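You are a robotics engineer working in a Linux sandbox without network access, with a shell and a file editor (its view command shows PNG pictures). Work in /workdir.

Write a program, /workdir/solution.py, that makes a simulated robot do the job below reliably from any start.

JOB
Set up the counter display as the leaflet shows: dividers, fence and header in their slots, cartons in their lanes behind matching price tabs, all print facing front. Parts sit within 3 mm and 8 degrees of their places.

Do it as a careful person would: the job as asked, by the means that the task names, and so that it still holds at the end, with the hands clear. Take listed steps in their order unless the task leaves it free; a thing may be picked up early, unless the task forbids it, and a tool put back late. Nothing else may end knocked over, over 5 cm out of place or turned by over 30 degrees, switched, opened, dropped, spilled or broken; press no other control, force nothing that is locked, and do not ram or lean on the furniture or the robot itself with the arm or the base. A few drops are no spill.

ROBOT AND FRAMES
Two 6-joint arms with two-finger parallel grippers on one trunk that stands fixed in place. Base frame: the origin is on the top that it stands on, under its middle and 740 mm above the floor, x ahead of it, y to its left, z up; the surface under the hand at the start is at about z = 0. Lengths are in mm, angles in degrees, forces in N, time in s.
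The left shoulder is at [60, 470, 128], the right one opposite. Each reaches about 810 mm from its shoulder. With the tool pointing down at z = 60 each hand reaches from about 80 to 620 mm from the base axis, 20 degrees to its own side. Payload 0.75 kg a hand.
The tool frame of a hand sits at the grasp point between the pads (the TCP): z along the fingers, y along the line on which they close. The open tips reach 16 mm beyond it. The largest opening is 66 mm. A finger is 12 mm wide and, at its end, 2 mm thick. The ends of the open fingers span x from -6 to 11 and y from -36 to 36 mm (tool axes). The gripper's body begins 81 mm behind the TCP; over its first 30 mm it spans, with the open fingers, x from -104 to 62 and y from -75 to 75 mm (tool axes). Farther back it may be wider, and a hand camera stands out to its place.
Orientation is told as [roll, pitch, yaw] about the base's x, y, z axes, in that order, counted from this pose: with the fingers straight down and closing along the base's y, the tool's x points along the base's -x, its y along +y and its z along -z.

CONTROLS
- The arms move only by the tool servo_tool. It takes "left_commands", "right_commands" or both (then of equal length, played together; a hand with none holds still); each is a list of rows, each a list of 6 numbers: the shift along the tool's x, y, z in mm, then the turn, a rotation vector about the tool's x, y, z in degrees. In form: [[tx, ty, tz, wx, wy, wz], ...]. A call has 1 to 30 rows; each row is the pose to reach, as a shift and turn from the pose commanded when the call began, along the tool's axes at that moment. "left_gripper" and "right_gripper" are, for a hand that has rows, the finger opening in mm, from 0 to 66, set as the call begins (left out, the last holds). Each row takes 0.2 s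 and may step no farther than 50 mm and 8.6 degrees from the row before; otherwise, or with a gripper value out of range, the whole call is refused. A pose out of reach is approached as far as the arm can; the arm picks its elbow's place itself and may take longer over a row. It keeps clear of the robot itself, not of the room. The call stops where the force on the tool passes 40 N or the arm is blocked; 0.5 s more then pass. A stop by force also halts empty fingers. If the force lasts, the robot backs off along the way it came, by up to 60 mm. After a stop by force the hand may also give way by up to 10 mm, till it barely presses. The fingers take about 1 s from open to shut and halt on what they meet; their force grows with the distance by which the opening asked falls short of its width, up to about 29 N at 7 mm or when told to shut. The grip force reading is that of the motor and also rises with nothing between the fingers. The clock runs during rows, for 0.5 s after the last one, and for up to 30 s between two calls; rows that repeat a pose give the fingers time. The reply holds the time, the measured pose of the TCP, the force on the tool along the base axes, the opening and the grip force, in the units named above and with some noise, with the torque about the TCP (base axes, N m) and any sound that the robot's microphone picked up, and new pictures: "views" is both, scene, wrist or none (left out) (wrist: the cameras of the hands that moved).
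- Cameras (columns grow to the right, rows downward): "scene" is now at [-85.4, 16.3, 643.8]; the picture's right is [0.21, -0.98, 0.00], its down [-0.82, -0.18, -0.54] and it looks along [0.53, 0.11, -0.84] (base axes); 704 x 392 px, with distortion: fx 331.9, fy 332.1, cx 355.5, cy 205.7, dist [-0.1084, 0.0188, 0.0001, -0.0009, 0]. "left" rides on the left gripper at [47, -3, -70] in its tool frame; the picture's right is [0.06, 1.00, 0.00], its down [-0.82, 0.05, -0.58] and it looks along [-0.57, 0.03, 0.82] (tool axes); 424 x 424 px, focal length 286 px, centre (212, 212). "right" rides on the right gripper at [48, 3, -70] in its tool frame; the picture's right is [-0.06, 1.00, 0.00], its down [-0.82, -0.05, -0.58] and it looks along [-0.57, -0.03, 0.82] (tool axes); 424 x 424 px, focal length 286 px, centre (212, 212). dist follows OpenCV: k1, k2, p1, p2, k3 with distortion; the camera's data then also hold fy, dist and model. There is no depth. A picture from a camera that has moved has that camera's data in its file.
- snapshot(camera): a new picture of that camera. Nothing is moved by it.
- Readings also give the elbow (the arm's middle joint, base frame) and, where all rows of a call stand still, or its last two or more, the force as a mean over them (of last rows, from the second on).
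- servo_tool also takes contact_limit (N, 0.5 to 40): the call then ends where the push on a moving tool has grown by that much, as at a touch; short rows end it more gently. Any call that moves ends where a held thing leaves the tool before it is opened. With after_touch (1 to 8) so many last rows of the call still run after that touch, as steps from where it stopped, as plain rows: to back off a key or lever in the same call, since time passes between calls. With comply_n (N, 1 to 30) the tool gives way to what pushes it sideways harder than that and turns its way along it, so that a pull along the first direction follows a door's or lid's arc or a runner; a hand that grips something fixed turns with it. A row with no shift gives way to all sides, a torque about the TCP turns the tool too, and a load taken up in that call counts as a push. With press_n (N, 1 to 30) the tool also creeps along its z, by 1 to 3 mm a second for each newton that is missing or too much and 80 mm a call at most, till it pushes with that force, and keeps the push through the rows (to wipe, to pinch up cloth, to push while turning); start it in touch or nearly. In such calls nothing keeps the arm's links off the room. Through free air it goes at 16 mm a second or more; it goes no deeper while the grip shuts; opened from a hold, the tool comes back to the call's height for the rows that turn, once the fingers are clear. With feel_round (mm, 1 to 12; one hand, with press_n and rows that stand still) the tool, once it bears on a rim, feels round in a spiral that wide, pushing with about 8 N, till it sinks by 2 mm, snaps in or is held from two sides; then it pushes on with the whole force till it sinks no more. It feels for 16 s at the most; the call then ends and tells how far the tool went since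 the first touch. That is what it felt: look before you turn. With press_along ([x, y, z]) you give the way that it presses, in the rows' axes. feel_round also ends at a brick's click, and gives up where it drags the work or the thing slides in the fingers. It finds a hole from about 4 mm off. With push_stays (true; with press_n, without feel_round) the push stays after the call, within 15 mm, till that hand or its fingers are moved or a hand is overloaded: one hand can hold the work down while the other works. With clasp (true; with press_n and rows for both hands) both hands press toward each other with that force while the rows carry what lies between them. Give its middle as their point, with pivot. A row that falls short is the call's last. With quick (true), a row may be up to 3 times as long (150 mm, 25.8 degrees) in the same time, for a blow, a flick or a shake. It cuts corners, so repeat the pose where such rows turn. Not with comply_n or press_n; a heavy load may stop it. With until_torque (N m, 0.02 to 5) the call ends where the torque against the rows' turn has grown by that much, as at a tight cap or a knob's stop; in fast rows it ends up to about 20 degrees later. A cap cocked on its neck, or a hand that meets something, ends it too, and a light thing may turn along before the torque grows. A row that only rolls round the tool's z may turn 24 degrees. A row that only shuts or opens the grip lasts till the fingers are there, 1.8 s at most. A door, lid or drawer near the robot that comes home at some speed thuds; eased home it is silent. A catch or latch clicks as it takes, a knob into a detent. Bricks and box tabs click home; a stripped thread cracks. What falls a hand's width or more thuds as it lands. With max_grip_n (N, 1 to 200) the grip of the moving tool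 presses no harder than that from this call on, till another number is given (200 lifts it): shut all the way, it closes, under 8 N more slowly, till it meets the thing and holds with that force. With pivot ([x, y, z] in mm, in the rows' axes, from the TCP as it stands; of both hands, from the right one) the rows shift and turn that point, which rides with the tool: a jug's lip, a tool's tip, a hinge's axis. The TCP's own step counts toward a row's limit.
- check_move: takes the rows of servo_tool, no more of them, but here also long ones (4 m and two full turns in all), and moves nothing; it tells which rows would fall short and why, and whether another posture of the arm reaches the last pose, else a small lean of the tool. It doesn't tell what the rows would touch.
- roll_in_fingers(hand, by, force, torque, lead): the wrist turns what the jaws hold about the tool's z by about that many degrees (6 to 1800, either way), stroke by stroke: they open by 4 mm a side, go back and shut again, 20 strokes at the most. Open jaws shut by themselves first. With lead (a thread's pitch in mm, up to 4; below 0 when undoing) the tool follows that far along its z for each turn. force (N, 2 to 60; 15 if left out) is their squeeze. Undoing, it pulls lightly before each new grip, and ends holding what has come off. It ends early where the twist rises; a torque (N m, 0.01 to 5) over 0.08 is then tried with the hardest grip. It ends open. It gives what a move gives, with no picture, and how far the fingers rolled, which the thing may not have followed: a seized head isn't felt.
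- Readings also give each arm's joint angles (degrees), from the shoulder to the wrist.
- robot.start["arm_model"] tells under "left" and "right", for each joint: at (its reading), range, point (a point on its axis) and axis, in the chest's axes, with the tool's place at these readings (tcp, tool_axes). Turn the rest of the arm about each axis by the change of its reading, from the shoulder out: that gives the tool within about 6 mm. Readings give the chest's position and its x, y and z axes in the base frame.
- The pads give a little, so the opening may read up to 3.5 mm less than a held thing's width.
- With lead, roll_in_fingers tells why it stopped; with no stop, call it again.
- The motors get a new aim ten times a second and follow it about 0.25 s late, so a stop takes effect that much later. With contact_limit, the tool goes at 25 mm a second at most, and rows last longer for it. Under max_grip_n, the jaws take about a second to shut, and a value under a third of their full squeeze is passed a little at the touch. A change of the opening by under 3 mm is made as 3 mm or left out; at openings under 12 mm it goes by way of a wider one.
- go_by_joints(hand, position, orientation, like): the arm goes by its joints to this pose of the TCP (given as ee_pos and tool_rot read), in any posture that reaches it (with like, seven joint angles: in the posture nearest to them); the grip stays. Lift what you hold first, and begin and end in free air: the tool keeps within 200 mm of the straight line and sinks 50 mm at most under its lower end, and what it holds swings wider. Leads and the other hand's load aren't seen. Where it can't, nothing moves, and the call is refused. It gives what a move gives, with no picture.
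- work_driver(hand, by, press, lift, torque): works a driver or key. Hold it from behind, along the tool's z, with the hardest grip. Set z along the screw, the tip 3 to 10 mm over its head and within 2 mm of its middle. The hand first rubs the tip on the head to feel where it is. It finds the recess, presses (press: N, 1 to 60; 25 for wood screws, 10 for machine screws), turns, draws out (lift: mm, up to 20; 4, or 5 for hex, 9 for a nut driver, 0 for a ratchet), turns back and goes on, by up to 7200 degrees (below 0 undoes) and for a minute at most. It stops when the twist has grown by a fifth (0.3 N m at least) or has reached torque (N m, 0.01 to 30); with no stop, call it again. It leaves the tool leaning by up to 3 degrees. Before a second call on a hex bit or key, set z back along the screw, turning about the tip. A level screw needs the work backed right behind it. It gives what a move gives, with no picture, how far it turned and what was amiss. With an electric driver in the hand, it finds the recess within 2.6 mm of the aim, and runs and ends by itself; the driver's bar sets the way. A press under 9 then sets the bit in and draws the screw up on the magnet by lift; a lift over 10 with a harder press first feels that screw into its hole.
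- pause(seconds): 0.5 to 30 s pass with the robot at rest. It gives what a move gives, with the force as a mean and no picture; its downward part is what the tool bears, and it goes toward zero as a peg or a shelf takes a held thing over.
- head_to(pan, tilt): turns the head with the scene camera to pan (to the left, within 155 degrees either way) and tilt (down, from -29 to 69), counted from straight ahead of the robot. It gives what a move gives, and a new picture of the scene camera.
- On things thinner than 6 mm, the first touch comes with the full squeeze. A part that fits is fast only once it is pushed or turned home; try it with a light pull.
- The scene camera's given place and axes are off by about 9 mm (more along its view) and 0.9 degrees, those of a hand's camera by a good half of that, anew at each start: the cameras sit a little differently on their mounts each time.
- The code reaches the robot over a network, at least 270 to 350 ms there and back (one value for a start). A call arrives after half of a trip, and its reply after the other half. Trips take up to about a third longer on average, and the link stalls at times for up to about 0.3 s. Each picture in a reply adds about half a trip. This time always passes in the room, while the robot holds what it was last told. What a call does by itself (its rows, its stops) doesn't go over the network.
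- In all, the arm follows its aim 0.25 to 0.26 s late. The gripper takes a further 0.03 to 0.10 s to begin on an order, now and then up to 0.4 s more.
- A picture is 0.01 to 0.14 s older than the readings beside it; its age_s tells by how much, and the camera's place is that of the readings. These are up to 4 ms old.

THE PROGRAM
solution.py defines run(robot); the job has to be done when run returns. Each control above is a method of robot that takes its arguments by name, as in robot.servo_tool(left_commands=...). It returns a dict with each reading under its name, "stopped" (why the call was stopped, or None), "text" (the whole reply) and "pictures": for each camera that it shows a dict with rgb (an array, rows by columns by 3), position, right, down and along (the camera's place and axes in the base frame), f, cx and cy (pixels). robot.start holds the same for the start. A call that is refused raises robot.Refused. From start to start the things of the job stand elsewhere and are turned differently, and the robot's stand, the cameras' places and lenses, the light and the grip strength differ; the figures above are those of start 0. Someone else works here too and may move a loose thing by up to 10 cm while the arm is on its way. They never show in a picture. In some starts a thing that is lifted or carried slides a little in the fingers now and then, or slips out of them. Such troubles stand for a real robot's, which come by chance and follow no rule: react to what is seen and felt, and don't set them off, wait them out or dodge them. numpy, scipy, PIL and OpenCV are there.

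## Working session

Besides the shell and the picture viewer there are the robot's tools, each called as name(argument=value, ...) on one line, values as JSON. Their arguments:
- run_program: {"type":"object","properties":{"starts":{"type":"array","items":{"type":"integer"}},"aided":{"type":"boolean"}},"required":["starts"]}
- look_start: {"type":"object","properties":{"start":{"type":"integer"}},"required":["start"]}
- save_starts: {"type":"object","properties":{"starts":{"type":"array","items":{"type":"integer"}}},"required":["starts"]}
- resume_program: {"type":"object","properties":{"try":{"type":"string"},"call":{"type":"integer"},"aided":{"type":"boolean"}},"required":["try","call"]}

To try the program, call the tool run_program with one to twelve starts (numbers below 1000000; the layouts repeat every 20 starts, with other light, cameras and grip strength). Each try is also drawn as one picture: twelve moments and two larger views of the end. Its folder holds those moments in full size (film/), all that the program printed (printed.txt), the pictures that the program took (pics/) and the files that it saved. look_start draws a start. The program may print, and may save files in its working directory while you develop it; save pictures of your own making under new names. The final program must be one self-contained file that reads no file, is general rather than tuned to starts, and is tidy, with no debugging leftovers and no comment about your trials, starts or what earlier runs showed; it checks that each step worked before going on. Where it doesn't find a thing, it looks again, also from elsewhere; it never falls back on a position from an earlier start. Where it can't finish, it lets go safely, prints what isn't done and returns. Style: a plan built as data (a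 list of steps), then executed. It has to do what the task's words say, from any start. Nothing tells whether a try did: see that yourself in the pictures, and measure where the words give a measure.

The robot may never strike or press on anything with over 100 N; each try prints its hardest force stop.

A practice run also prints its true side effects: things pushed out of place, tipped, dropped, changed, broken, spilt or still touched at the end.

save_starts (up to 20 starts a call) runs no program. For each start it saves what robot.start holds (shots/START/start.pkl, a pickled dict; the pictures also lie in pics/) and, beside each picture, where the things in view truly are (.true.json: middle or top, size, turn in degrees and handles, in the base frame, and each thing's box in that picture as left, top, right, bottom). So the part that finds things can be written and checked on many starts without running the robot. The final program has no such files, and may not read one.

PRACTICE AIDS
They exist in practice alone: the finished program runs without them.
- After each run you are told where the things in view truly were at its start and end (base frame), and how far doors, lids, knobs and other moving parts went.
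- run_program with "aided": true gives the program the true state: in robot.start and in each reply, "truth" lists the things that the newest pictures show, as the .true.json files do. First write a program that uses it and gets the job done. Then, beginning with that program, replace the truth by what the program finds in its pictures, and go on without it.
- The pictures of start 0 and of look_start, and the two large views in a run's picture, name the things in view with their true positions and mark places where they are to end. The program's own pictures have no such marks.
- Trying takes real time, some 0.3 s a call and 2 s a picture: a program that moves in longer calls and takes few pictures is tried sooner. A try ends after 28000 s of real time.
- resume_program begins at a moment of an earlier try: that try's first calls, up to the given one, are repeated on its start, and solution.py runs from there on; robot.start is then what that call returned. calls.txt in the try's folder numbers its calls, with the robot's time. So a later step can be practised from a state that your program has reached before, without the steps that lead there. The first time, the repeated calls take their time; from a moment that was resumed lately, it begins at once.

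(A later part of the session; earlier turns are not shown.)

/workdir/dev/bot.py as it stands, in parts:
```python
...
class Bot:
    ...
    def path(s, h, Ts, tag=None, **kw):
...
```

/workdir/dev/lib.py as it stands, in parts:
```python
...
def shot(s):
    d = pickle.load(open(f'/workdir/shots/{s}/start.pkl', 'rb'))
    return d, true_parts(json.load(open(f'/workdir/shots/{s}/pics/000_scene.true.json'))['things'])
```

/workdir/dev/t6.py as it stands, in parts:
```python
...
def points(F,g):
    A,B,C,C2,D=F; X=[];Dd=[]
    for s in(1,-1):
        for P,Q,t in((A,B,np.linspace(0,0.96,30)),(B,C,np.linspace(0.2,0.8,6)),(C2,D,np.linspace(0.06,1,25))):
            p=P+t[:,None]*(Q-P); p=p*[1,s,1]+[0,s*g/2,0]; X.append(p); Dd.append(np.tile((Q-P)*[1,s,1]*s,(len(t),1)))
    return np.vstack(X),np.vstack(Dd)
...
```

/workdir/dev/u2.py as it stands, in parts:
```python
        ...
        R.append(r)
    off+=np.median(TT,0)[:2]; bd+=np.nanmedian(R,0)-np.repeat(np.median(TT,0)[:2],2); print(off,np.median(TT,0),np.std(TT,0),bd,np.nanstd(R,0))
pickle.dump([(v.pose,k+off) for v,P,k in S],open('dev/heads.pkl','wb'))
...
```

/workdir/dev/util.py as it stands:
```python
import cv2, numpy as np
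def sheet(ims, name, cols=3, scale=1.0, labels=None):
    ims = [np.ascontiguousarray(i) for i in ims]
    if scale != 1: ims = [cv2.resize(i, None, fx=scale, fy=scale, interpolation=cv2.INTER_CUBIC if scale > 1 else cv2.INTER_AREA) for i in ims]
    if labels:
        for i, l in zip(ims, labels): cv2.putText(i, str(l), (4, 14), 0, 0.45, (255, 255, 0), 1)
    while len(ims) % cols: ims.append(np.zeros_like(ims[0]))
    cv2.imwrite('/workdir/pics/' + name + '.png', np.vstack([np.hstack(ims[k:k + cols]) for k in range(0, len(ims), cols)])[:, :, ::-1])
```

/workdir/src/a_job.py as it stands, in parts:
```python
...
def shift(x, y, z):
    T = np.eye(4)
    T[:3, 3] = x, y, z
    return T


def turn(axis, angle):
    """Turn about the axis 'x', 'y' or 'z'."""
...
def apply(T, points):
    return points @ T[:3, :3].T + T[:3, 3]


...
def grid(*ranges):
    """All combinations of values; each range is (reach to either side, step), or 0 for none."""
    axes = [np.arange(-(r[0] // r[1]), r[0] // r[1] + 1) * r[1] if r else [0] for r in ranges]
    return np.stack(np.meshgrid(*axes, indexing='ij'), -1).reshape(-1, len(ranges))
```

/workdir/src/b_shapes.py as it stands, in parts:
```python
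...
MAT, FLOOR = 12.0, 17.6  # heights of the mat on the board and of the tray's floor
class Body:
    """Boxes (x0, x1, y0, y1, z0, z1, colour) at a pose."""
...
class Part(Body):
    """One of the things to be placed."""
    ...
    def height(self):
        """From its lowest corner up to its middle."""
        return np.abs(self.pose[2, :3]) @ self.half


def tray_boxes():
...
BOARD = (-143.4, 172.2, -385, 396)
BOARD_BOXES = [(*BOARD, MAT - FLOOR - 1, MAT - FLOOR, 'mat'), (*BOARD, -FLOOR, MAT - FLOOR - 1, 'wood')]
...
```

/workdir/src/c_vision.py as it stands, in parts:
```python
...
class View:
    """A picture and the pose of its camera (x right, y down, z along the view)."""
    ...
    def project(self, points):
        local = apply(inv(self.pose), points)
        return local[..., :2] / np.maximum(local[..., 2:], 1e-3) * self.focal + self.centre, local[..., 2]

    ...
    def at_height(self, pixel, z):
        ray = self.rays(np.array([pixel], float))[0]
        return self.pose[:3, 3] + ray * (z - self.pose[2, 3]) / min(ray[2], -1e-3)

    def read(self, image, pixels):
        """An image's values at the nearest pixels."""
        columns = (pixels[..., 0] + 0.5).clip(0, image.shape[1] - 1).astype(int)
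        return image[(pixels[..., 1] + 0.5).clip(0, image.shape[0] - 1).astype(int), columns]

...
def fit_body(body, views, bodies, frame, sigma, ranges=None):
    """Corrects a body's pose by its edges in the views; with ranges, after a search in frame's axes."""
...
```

View /workdir/pics/a.png

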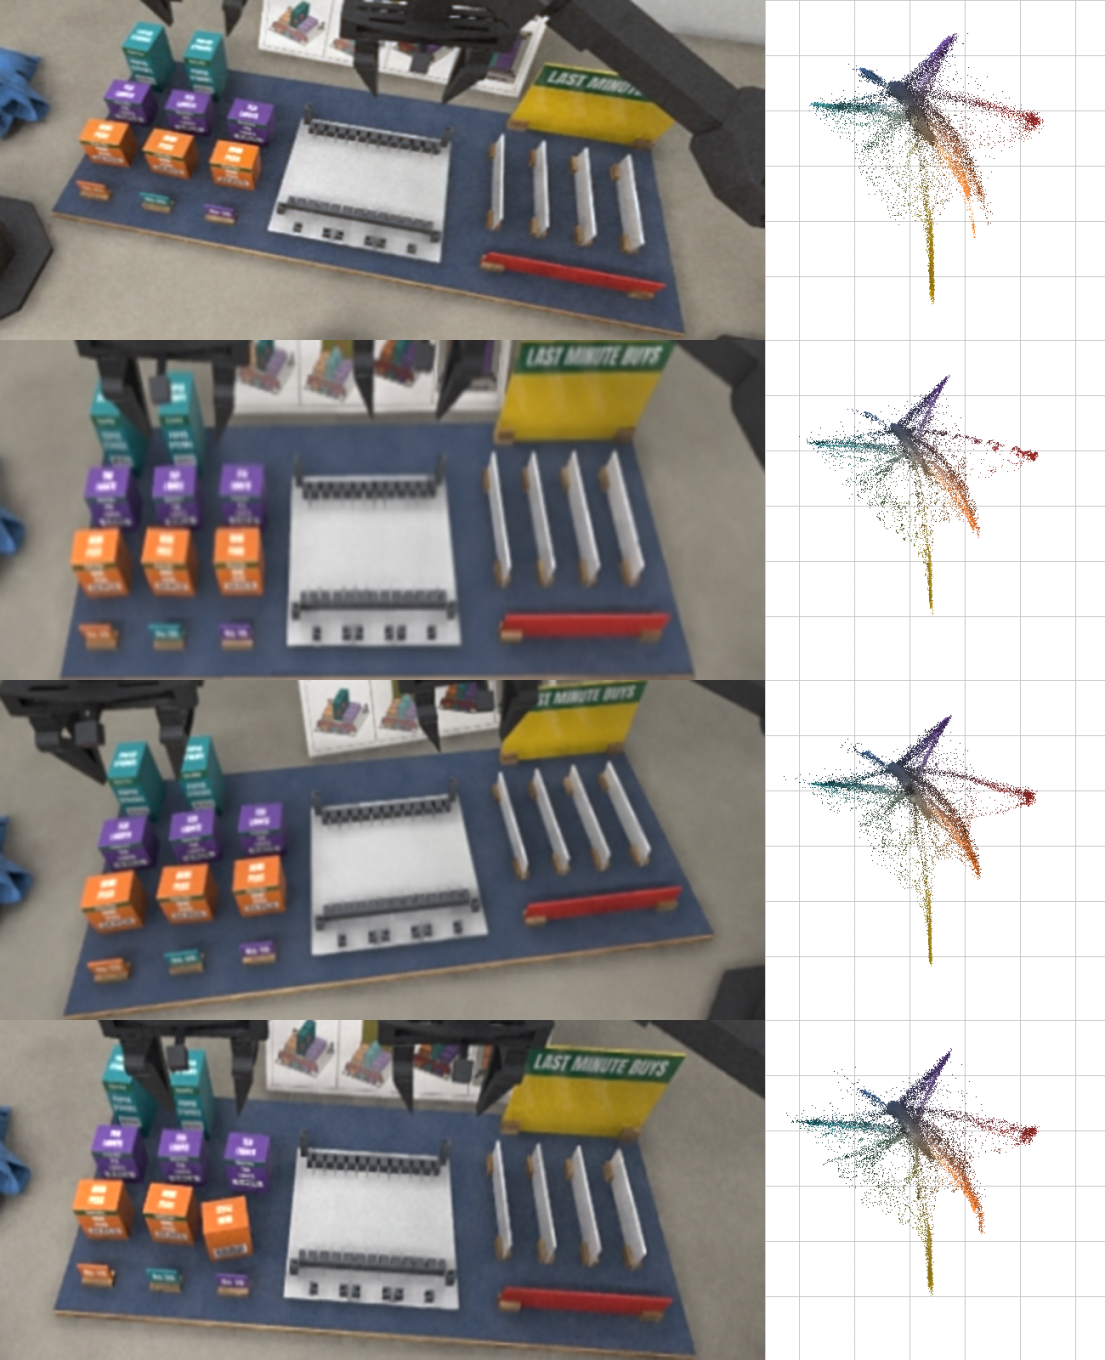

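View /workdir/pics/b.png

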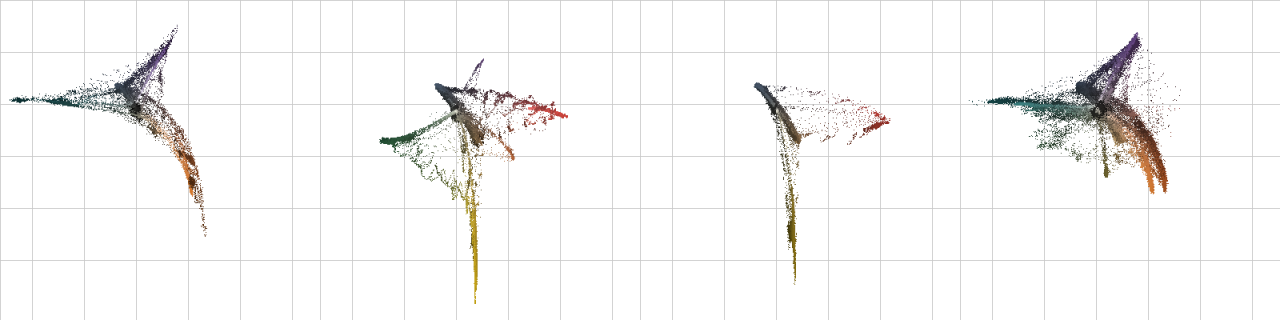

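```bash
cd /workdir; sed -i 's/^BOARD = .*/BOARD = (-144.4, 173.2, -388.7, 386.4)/' src/b_shapes.py; cat > src/d_find.py <<'EOF'
# Hue, its tolerance, and the least saturation, in the plane of log(red / green) and log(blue / green).
HUES = {'red': (-5, 20, 0.5), 'orange': (-47, 20, 0.5), 'yellow': (-83, 14, 0.6), 'green': (-142, 22, 0.3),
        'teal': (178, 14, 0.3), 'purple': (60, 22, 0.22)}


def colour_masks(view, white):
    """For each colour the pixels that show it, given how white looks to this camera."""
    image = view.image * 212 / white + 8
    chroma = np.log(image[..., 0] / image[..., 1]) + 1j * np.log(image[..., 2] / image[..., 1])
    masks = {name: (np.abs(np.angle(chroma * np.exp(-1j * np.radians(hue)), deg=True)) < spread)
             & (np.abs(chroma) > least) for name, (hue, spread, least) in HUES.items()}
    masks['white'] = (np.abs(chroma) < 0.17) & (image[..., 1] > 118)
    masks['black'] = (np.abs(chroma) < 0.17) & (image[..., 1] < 75)
    return {name: mask & (view.free > 0) for name, mask in masks.items()}


def outline(view, points, grow=0):
    """The pixels within the hull of some points."""
    mask = np.zeros(view.free.shape, np.uint8)
    pixels, depth = view.project(points)
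    if (depth > 5).any():
        hull = cv2.convexHull((pixels[depth > 5].clip(-3000, 3000) * 16).astype(np.int32))
        cv2.fillConvexPoly(mask, hull, 1, shift=4)
    return cv2.dilate(mask, np.ones((2 * grow + 1, 2 * grow + 1), np.uint8)) > 0


def silhouette_match(view, evidence, box, corners):
    """Slides the outline of the corners about a box of the evidence; gives the best score and the outline's shift."""
    pixels = view.project(corners)[0]
    margin = 2 + int(3 * view.focal[0] / view.project(corners.mean(0))[1])
    origin = np.floor(pixels.min(0)).astype(int) - margin
    size = np.ceil(pixels.max(0)).astype(int) + margin - origin + 1
    if size.max() > 900:
        return -1, (0, 0)
    inside = np.zeros(size[::-1], np.uint8)
    cv2.fillConvexPoly(inside, cv2.convexHull(((pixels - origin) * 16).astype(np.int32)), 255, cv2.LINE_AA, 4)
    inside = inside.astype(np.float32) / 255
    ring = cv2.dilate(inside, np.ones((2 * margin + 1, 2 * margin + 1), np.uint8)) - inside
    slack = np.maximum(np.array(box[2:]) - size, 0) // 2 + size // 4 + 3
    corner = origin - slack
    patch = cv2.warpAffine(evidence, np.float32([[1, 0, -corner[0]], [0, 1, -corner[1]]]), tuple(size + 2 * slack))
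    score = cv2.matchTemplate(patch, inside, cv2.TM_CCORR) - cv2.matchTemplate(patch.clip(0), ring, cv2.TM_CCORR)
    _, best, _, at = cv2.minMaxLoc(score)
    return best / inside.sum(), np.array(at) - slack


def find_parts(view, masks, kind, known, ground, postures):
    """Parts of a kind that a view shows and the known parts don't explain, with their scores, the best first.

    ground(point) is the height of what lies under a point; postures are the turns in which the part may rest.
    """
    own = masks[kind.colour] | (masks['green'] & (kind is HEADER))
    if kind is not DIVIDER:
        own = ndimage.binary_fill_holes(ndimage.binary_closing(own, iterations=2))
    evidence = np.where(own, 1, -1).astype(np.float32)
    evidence[~own & (np.any([masks[name] for name in (*HUES, 'black')], 0) | (view.free == 0))] = 0
    for body in known:
        evidence[outline(view, apply(body.pose, body.shell), 2)] = 0
    probe, found = Part(kind, np.eye(4)), []
    yaws = np.arange(-90, 90, 3 if max(kind.size) > 100 else 10)
    while len(found) < 8:
        count, _, boxes, middles = cv2.connectedComponentsWithStats((evidence > 0).astype(np.uint8))
        best = (0.3, None)
        for box, middle in zip(boxes[1:], middles[1:]):
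            scale = view.focal[0] / view.project(view.at_height(middle, MAT))[1]
            if not 0.02 < box[4] / scale ** 2 / np.prod(sorted(kind.size)[1:]) < 12:
                continue
            for posture, yaw in itertools.product(postures, yaws):
                probe.pose = turn('z', yaw) @ posture
                z = probe.height() + ground(view.at_height(middle, MAT + probe.height()))
                centre = view.at_height(box[:2] + box[2:4] / 2, z)
                score, slid = silhouette_match(view, evidence, box[:4], apply(probe.pose, probe.corners) + centre)
                if score > best[0]:
                    best = score, shift(*view.at_height(box[:2] + box[2:4] / 2 + slid, z)) @ probe.pose
        if best[1] is None:
            break
        found.append((best[0], Part(kind, best[1])))
        evidence[outline(view, apply(best[1], probe.corners), 3)] = 0
    return found


EOF
cat > dev/u4.py <<'EOF'
import sys; sys.path.insert(0,'dev')
from lib import *
H=pickle.load(open('dev/heads.pkl','rb')); ims=[]
for s in range(20):
    d,P=shot(s); p=d['pictures']['scene']; v=View(p,H[s][0]); T=shift(*H[s][1],FLOOR); t=time.time()
    tray=Body(tray_boxes(),T); board=Body(BOARD_BOXES,T); white=np.median(v.read(v.image,v.project(apply(T,grid((45,5),(80,5),0)))[0]),0)
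    M=colour_masks(v,white); zone=outline(v,apply(T,np.array([[x,y,z] for x in(-300,150) for y in(-450,450) for z in(-10,0)])))|outline(v,apply(T,np.array([[x,y,z] for x in(-300,150) for y in(-450,450) for z in(-10,150)])))
    M['white']&=outline(v,apply(T,np.array([[x,y,-5.6] for x in BOARD[:2] for y in BOARD[2:]])*[.98,.98,1]))
    known=[tray]; o=''
    for kind in (HEADER,STRAWS,PEGS,LIGHTS,FENCE,ORANGE_TAB,TEAL_TAB,PURPLE_TAB,DIVIDER):
        F=find_parts(v,M,kind,known,lambda p:MAT,[np.eye(4)]); n=sum(st.kind is kind for st in PLAN); o+=' |'
        for i,(sc,q) in enumerate(F):
            if i<n:
                known.append(q); fit_body(q,[v],[board]+known,q.pose,[5,5,.01,.01,.01,6])
                e=min([six(inv(g.pose)@q.pose) for g in P if g.kind is kind],key=lambda e:np.hypot(*e[:2])); o+=' %.2f(%.0f,%.0f)'%(sc,np.hypot(*e[:2]),(e[5]+90)%180-90)
            else: o+=' x%.2f'%sc
    print(s,o,round(time.time()-t,1))
EOF
python dev/u4.py
```

```text
0  | 0.48(2,-0) | 0.68(1,2) 0.66(1,1) | 0.71(1,13) 0.51(1,2) 0.50(0,-2) | 0.77(87,-4) 0.66(1,-1) 0.66(0,-1) | 0.73(2,-0) | 0.55(1204,12) | | 0.47(528,49) | 0.64(1,-0) 0.60(3,-0) 0.57(3,-0) 0.56(4,-0) 2.8
1  | 0.47(1,-0) | 0.66(1,2) 0.64(1,1) | 0.77(1,2) 0.75(0,2) 0.73(0,2) | 0.81(88,-4) 0.69(0,3) 0.64(0,2) | 0.73(2,0) | | | 0.32(1,1) | 0.60(2,-0) 0.59(2,-0) 0.59(3,-0) 0.57(2,-0) 2.7
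2  | 0.45(3,0) | 0.45(1,1) 0.34(2,8) | 0.37(6,22) 0.35(3,15) 0.32(2,3) | 0.69(87,-4) 0.59(1,5) 0.50(1,4) | 0.67(3,0) | | | 0.47(526,81) | 0.62(5,-0) 0.59(4,-0) 0.57(5,0) 0.54(4,-0) 2.4
3  | 0.43(3,0) | 0.62(1,2) 0.42(1,2) | 0.72(0,3) 0.54(1,-1) 0.45(1,0) | 0.84(87,-4) 0.61(0,4) 0.61(1,3) | 0.71(2,-0) | 0.34(824,40) | 0.59(545,-90) | 0.43(504,-78) x0.36 | 0.60(3,-0) 0.59(2,-0) 0.59(3,-0) 0.58(3,-0) 3.0
4  | 0.42(19,17) | 0.67(1,2) 0.65(1,1) | 0.79(1,1) 0.59(0,-1) 0.49(1,-0) | 0.84(77,-47) 0.73(1,2) 0.65(1,2) | 0.67(1,-0) | 0.58(789,39) | | | 0.57(1,-0) 0.56(1,-1) 0.54(2,-1) 0.51(2,-0) 3.0
5  | 0.41(3,1) | 0.62(1,2) 0.53(1,2) | 0.76(1,-2) 0.53(0,2) 0.46(1,2) | 0.83(88,-3) 0.61(1,3) 0.61(0,2) | 0.75(4,0) | 0.38(2,-7) | | 0.34(2,1) | 0.61(4,0) 0.59(1,-1) 0.59(4,1) 0.58(7,-1) 2.0
6  | 0.35(6,1) | 0.57(2,6) | 0.37(1,-5) 0.36(1,3) 0.34(1,7) | 0.74(87,-2) 0.72(1,3) 0.60(1,4) | 0.70(4,0) | 0.33(810,48) | 0.44(538,90) x0.38 x0.42 | 0.49(498,-79) | 0.61(4,-0) 0.58(5,0) 0.58(4,1) 0.55(5,0) 3.1
7  | 0.41(3,1) | 0.67(0,2) 0.58(1,1) | 0.47(0,0) 0.44(1,1) 0.42(0,1) | 0.79(88,-3) 0.70(0,2) 0.62(0,2) | 0.73(3,0) | | | 0.33(530,50) | 0.62(4,-0) 0.58(3,-1) 0.57(3,-1) 0.57(1,-1) 1.9
8  | 0.37(20,16) | 0.31(1,3) | 0.78(1,2) 0.73(0,4) 0.50(0,3) | 0.81(87,-5) 0.76(0,2) 0.70(1,2) | 0.76(2,-0) | 0.48(559,-79) x0.43 x0.31 | 0.54(296,11) x0.53 | 0.32(747,36) x0.30 | 0.58(1,0) 0.55(2,-0) 0.55(2,-0) 0.53(3,-0) 3.3
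9  | 0.68(1,-0) | 0.70(1,2) 0.68(1,1) | 0.76(1,2) 0.47(0,-2) 0.47(0,-3) | 0.83(79,-17) 0.75(0,2) 0.69(0,1) | 0.71(2,0) | 0.31(556,58) | 0.39(519,-80) | 0.40(482,-80) | 0.58(2,-0) 0.56(3,-0) 0.56(2,-0) 0.55(2,-0) 2.8
10  | 0.37(4,1) | 0.66(1,4) 0.61(1,2) | 0.40(0,5) 0.38(1,-4) 0.36(2,4) | 0.73(87,-4) 0.62(1,4) 0.58(1,3) | 0.70(4,0) | | | | 0.61(3,0) 0.61(4,1) 0.61(4,0) 0.60(5,0) 2.1
11  | 0.51(2,-1) | 0.34(2,2) 0.33(2,6) | 0.55(1247,-77) 0.52(0,4) 0.38(1,7) x0.36 x0.30 | 0.73(87,-4) 0.67(0,5) 0.63(0,5) | 0.65(3,-0) | 0.68(1491,20) x0.59 x0.56 x0.48 x0.46 x0.44 x0.43 x0.40 | | | 0.61(3,-0) 0.60(3,-0) 0.59(4,-0) 0.59(2,-1) 3.9
12  | 0.72(2,1) | 0.54(1,1) 0.39(1,2) | 0.76(1,2) 0.72(0,3) 0.54(0,2) | 0.80(88,-4) 0.68(1,2) 0.64(0,2) | 0.68(1,0) | 0.43(804,40) | | | 0.59(1,-1) 0.58(2,-0) 0.58(0,-0) 0.57(1,0) 2.5
13  | 0.58(2,0) | 0.83(1,2) 0.66(1,1) | 0.75(1,6) 0.75(1,2) 0.46(1,-1) | 0.73(88,-4) 0.71(0,1) 0.70(1,2) | 0.76(2,0) | | | 0.30(7,-1) | 0.64(3,0) 0.59(1,-0) 0.58(1,-0) 0.58(2,-0) 2.3
14  | 0.45(3,0) | 0.67(1,3) 0.65(1,2) | 0.76(1,0) 0.43(1,-5) 0.41(0,-3) | 0.84(87,-3) 0.61(0,4) 0.59(1,3) | 0.71(4,-0) | | | | 0.58(4,-0) 0.55(6,1) 0.54(4,0) 0.52(7,0) 1.7
15  | 0.50(4,0) | 0.64(1,2) | 0.43(1,4) 0.39(0,-0) 0.37(1,3) | 0.74(87,-5) 0.70(1,3) 0.66(1,2) | 0.67(3,0) | | 0.37(265,-30) x0.31 | 0.31(7,-0) | 0.62(3,-1) 0.61(3,-1) 0.59(2,-0) 0.59(1,-1) 1.8
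16  | 0.68(2,1) | 0.47(1,1) 0.42(1,4) | 0.53(0,2) 0.47(0,-1) 0.41(0,1) | 0.86(87,-4) 0.63(0,3) 0.62(0,2) | 0.67(2,-0) | | | 0.40(482,51) | 0.55(2,-0) 0.54(3,-0) 0.51(1,-0) 0.48(1,-0) 2.5
17  | 0.39(8,1) | 0.68(0,2) 0.65(1,2) | 0.41(0,-5) 0.40(1,-8) 0.36(1,5) | 0.75(87,-4) 0.69(0,3) 0.62(1,3) | 0.64(2,0) | 0.37(781,48) | | | 0.58(3,-0) 0.56(4,-0) 0.56(5,-1) 0.55(5,0) 2.8
18  | 0.36(21,18) | 0.61(2,4) | 0.59(1,3) 0.54(1264,-90) 0.37(1,-8) x0.35 | 0.70(3,15) 0.66(87,-4) 0.58(1,3) | 0.68(3,0) | 0.66(1493,21) x0.60 x0.59 x0.50 x0.52 x0.45 x0.44 | | | 0.62(2,-0) 0.57(3,0) 0.55(3,0) 0.51(2,0) 4.3
19  | 0.35(5,1) | 0.64(0,3) 0.56(1,3) | 0.41(0,-6) 0.40(2,3) 0.39(1,-3) | 0.74(87,-4) 0.61(1,3) 0.59(1,3) | 0.65(3,-0) | | | 0.57(525,-80) | 0.59(4,-0) 0.57(4,0) 0.56(4,1) 0.56(5,0) 1.8
```

```bash
cd /workdir; sed -i "s/^HUES = .*/HUES = {'red': (-5, 20, 0.4), 'orange': (-45, 20, 0.38), 'yellow': (-83, 14, 0.4), 'green': (-142, 22, 0.2),/; s/^        'teal': (178, 14, 0.3), 'purple': (60, 22, 0.22)}/        'teal': (178, 15, 0.2), 'purple': (58, 26, 0.17)}/" src/d_find.py; cat > dev/u5.py <<'EOF'
import sys; sys.path.insert(0,'dev')
from lib import *
H=pickle.load(open('dev/heads.pkl','rb')); ims=[]
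for s in (2,6,10,19):
    d,P=shot(s); p=d['pictures']['scene']; v=View(p,H[s][0]); T=shift(*H[s][1],FLOOR)
    white=np.median(v.read(v.image,v.project(apply(T,grid((45,5),(80,5),0)))[0]),0); M=colour_masks(v,white)
    o=np.full(v.image.shape,120,np.uint8)
    for k,m in M.items(): o[m]=COLOURS[k]
    q=v.project(apply(T,np.array([[x,y,z] for x in(-150,180) for y in(-400,400) for z in(0,130)])))[0]; a=q.min(0).astype(int).clip(0); b=q.max(0).astype(int)
    for im in ((v.image/white*212).clip(0,255).astype(np.uint8),o): ims.append(cv2.resize(im[a[1]:b[1],a[0]:b[0]],(750,330),interpolation=cv2.INTER_NEAREST))
sheet(ims,'a',2)
EOF
python dev/u5.py
```

```text
(no output)
```

View /workdir/pics/a.png

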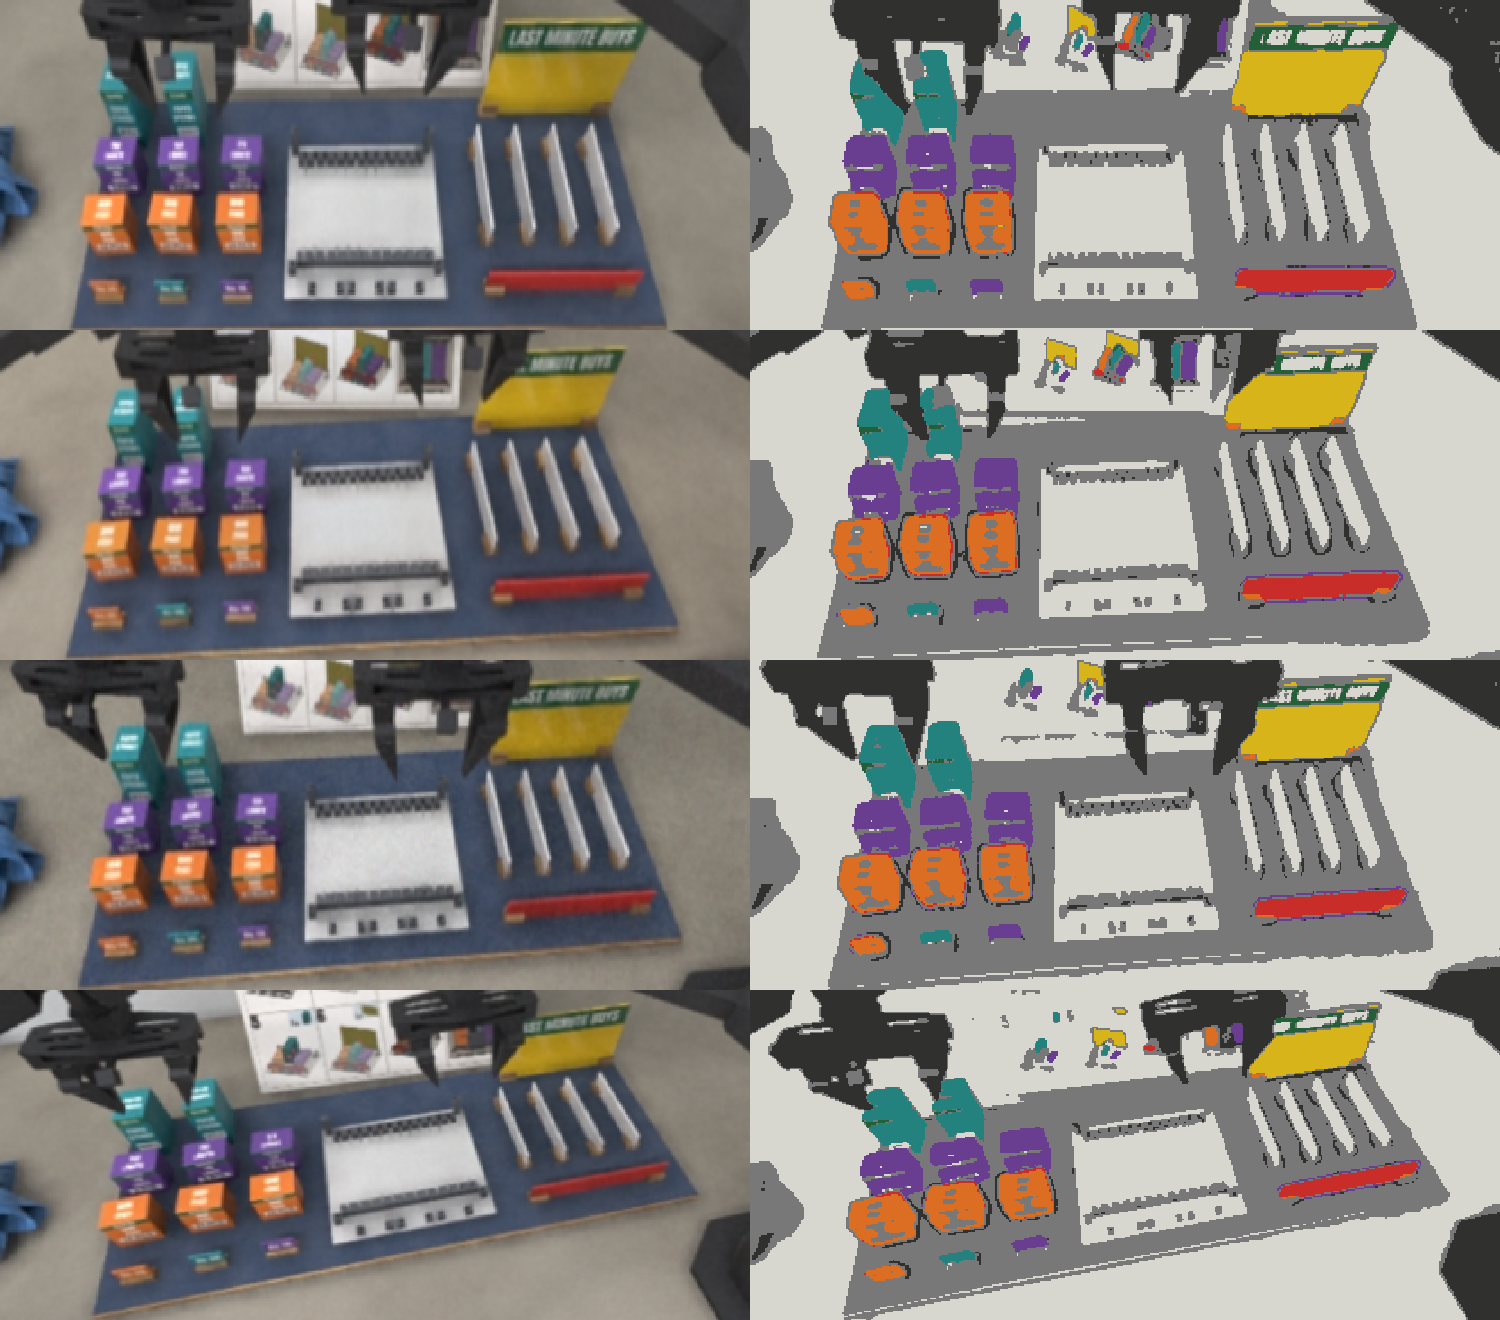

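```bash
cd /workdir; python - <<'EOF'
s=open('src/d_find.py').read()
s=s.replace("""    ground(point) is the height of what lies under a point; postures are the turns in which the part may rest.""","""    ground(point) is the height of what lies under a point, or None outside the work area; postures are the turns
    in which the part may rest.""")
s=s.replace("""                z = probe.height() + ground(view.at_height(middle, MAT + probe.height()))
""","""                under = ground(view.at_height(middle, MAT + probe.height()))
                if under is None:
                    continue
                z = under + probe.height()
""")
open('src/d_find.py','w').write(s)
s=open('dev/u4.py').read()
s=s.replace("lambda p:MAT,","lambda p:MAT if -330<p[0]-T[0,3]<215 and abs(p[1])<560 else None,")
open('dev/u4.py','w').write(s)
EOF
python dev/u4.py | sed 's/([0-9],-\?[0-9])//g'; sed -i 's/np.nanstd(R,0))/np.nanstd(R,0),np.array(R)[:,1] if it==3 else "")/' dev/u2.py; python dev/u2.py | sed -n 4p
```

```text
0  | 0.62 | 0.73 0.71 | 0.85 0.84 0.80 | 0.80(87,-4) 0.71 0.72 | 0.80 | 0.45 | | | 0.64 0.60 0.57 0.56 1.9
1  | 0.75 | 0.72 0.68 | 0.83 0.83 0.82 | 0.82(88,-4) 0.71 0.70 | 0.80 | 0.57 | 0.31 | 0.40 | 0.60 0.59 0.59 0.57 2.2
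2  | 0.82 | 0.56 0.39 | 0.81 0.80 0.77 | 0.75(87,-4) 0.61 0.59 | 0.71 | 0.46 | | | 0.62 0.59 0.57 0.54 1.6
3  | 0.74 | 0.67 0.48 | 0.82 0.81 0.65 | 0.87(87,-4) 0.69 0.65 | 0.77 | 0.57 | | 0.45(14,1) | 0.60 0.59 0.59 0.58 2.4
4  | 0.59 | 0.72 0.69 | 0.86 0.84 0.68 | 0.83(77,-47) 0.75 0.69 | 0.76 | 0.55 | | 0.39 | 0.57 0.56 0.54 0.52 2.0
5  | 0.74 | 0.68 0.63 | 0.85 0.84 0.82 | 0.84(88,-4) 0.70 0.67 | 0.80 | 0.69 | | 0.44 | 0.61 0.59 0.59 0.58 2.1
6  | 0.53 | 0.61 0.39(2,35) | 0.81 0.79 0.77 | 0.82(87,-2) 0.67 0.64 | 0.76 | 0.49 | | 0.33 | 0.61 0.58 0.58 0.55 2.0
7  | 0.73 | 0.71 0.64 | 0.85 0.82 0.82 | 0.81(88,-3) 0.71 0.70 | 0.76 | 0.57 | | 0.42 | 0.62 0.58 0.57 0.57 2.0
8  | 0.58(17,1) | 0.41 0.30(11,-60) | 0.83 0.83 0.82 | 0.81(87,-4) 0.69 0.69 | 0.84 | 0.56 | | 0.38 | 0.58 0.56 0.55 0.55 2.1
9  | 0.76 | 0.73 0.70 | 0.85 0.85 0.83 | 0.85(79,-17) 0.77 0.71 | 0.78 | 0.56 | | 0.36 | 0.58 0.56 0.56 0.55 2.1
10  | 0.69 | 0.71 0.66 | 0.81 0.79 0.64 | 0.76(87,-4) 0.65 0.63 | 0.73 | 0.48 | | 0.36 | 0.61 0.61 0.61 0.60 1.9
11  | 0.75 | 0.47(20,1) 0.41 | 0.80 0.77 0.62 | 0.76(87,-4) 0.73 0.67 | 0.74 | 0.44(3,-10) | | | 0.61 0.60 0.59 0.59 1.9
12  | 0.81 | 0.60 0.46 | 0.84 0.79 0.61 | 0.81(88,-4) 0.69 0.66 | 0.74 | 0.60 | | 0.40 | 0.59 0.58 0.58 0.57 2.0
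13  | 0.75 | 0.84 0.69 | 0.84 0.84 0.83 | 0.83(88,-4) 0.74 0.71 | 0.81 | 0.58 | | 0.43 | 0.64 0.59 0.58 0.58 2.0
14  | 0.58 | 0.71 0.68 | 0.88 0.81 0.80 | 0.86(87,-3) 0.67 0.65 | 0.77 | 0.52 | | 0.35 | 0.58 0.55 0.54 0.52 1.8
15  | 0.64 | 0.67 | 0.83 0.80 0.78 | 0.79(87,-5) 0.78 0.68 | 0.74 | 0.54 | 0.52(259,-10) | 0.36 | 0.62 0.61 0.59 0.59 2.0
16  | 0.84 | 0.55 0.50 | 0.80 0.80 0.62 | 0.88(87,-4) 0.66 0.66 | 0.74 | 0.50 | | 0.33 | 0.55 0.54 0.51 0.48 1.9
17  | 0.69 | 0.73 0.69 | 0.66 0.60 0.59 | 0.75(87,-4) 0.71 0.70 | 0.74 | 0.47 | | 0.37 | 0.58 0.56 0.56 0.55 1.7
18  | 0.54(25,18) | 0.67 | 0.81 0.69 0.60 | 0.78(87,-4) 0.74 0.63 | 0.75 | 0.49 | 0.51(260,-10) | | 0.62 0.57 0.55 0.51 2.0
19  | 0.50 | 0.70 0.63 | 0.81 0.79 0.78 | 0.77(87,-4) 0.66 0.64 | 0.75 | 0.48 | | 0.33 | 0.59 0.57 0.56 0.56 1.7
[297.04   5.53] [-0.02  0.03  0.19 -0.   -0.04  0.15] [0.21 0.33 0.2  0.01 0.01 0.07] [-144.45  173.21 -388.74  386.39] [0.67 6.8  0.82 0.42] [ 0.17  0.2  20.07  0.87 -0.78 -0.47 -0.66 -0.16 -0.13  0.77  0.09 -1.08 -0.6  -0.59 11.65 -0.   17.44 -0.12 -1.28 16.31]
```

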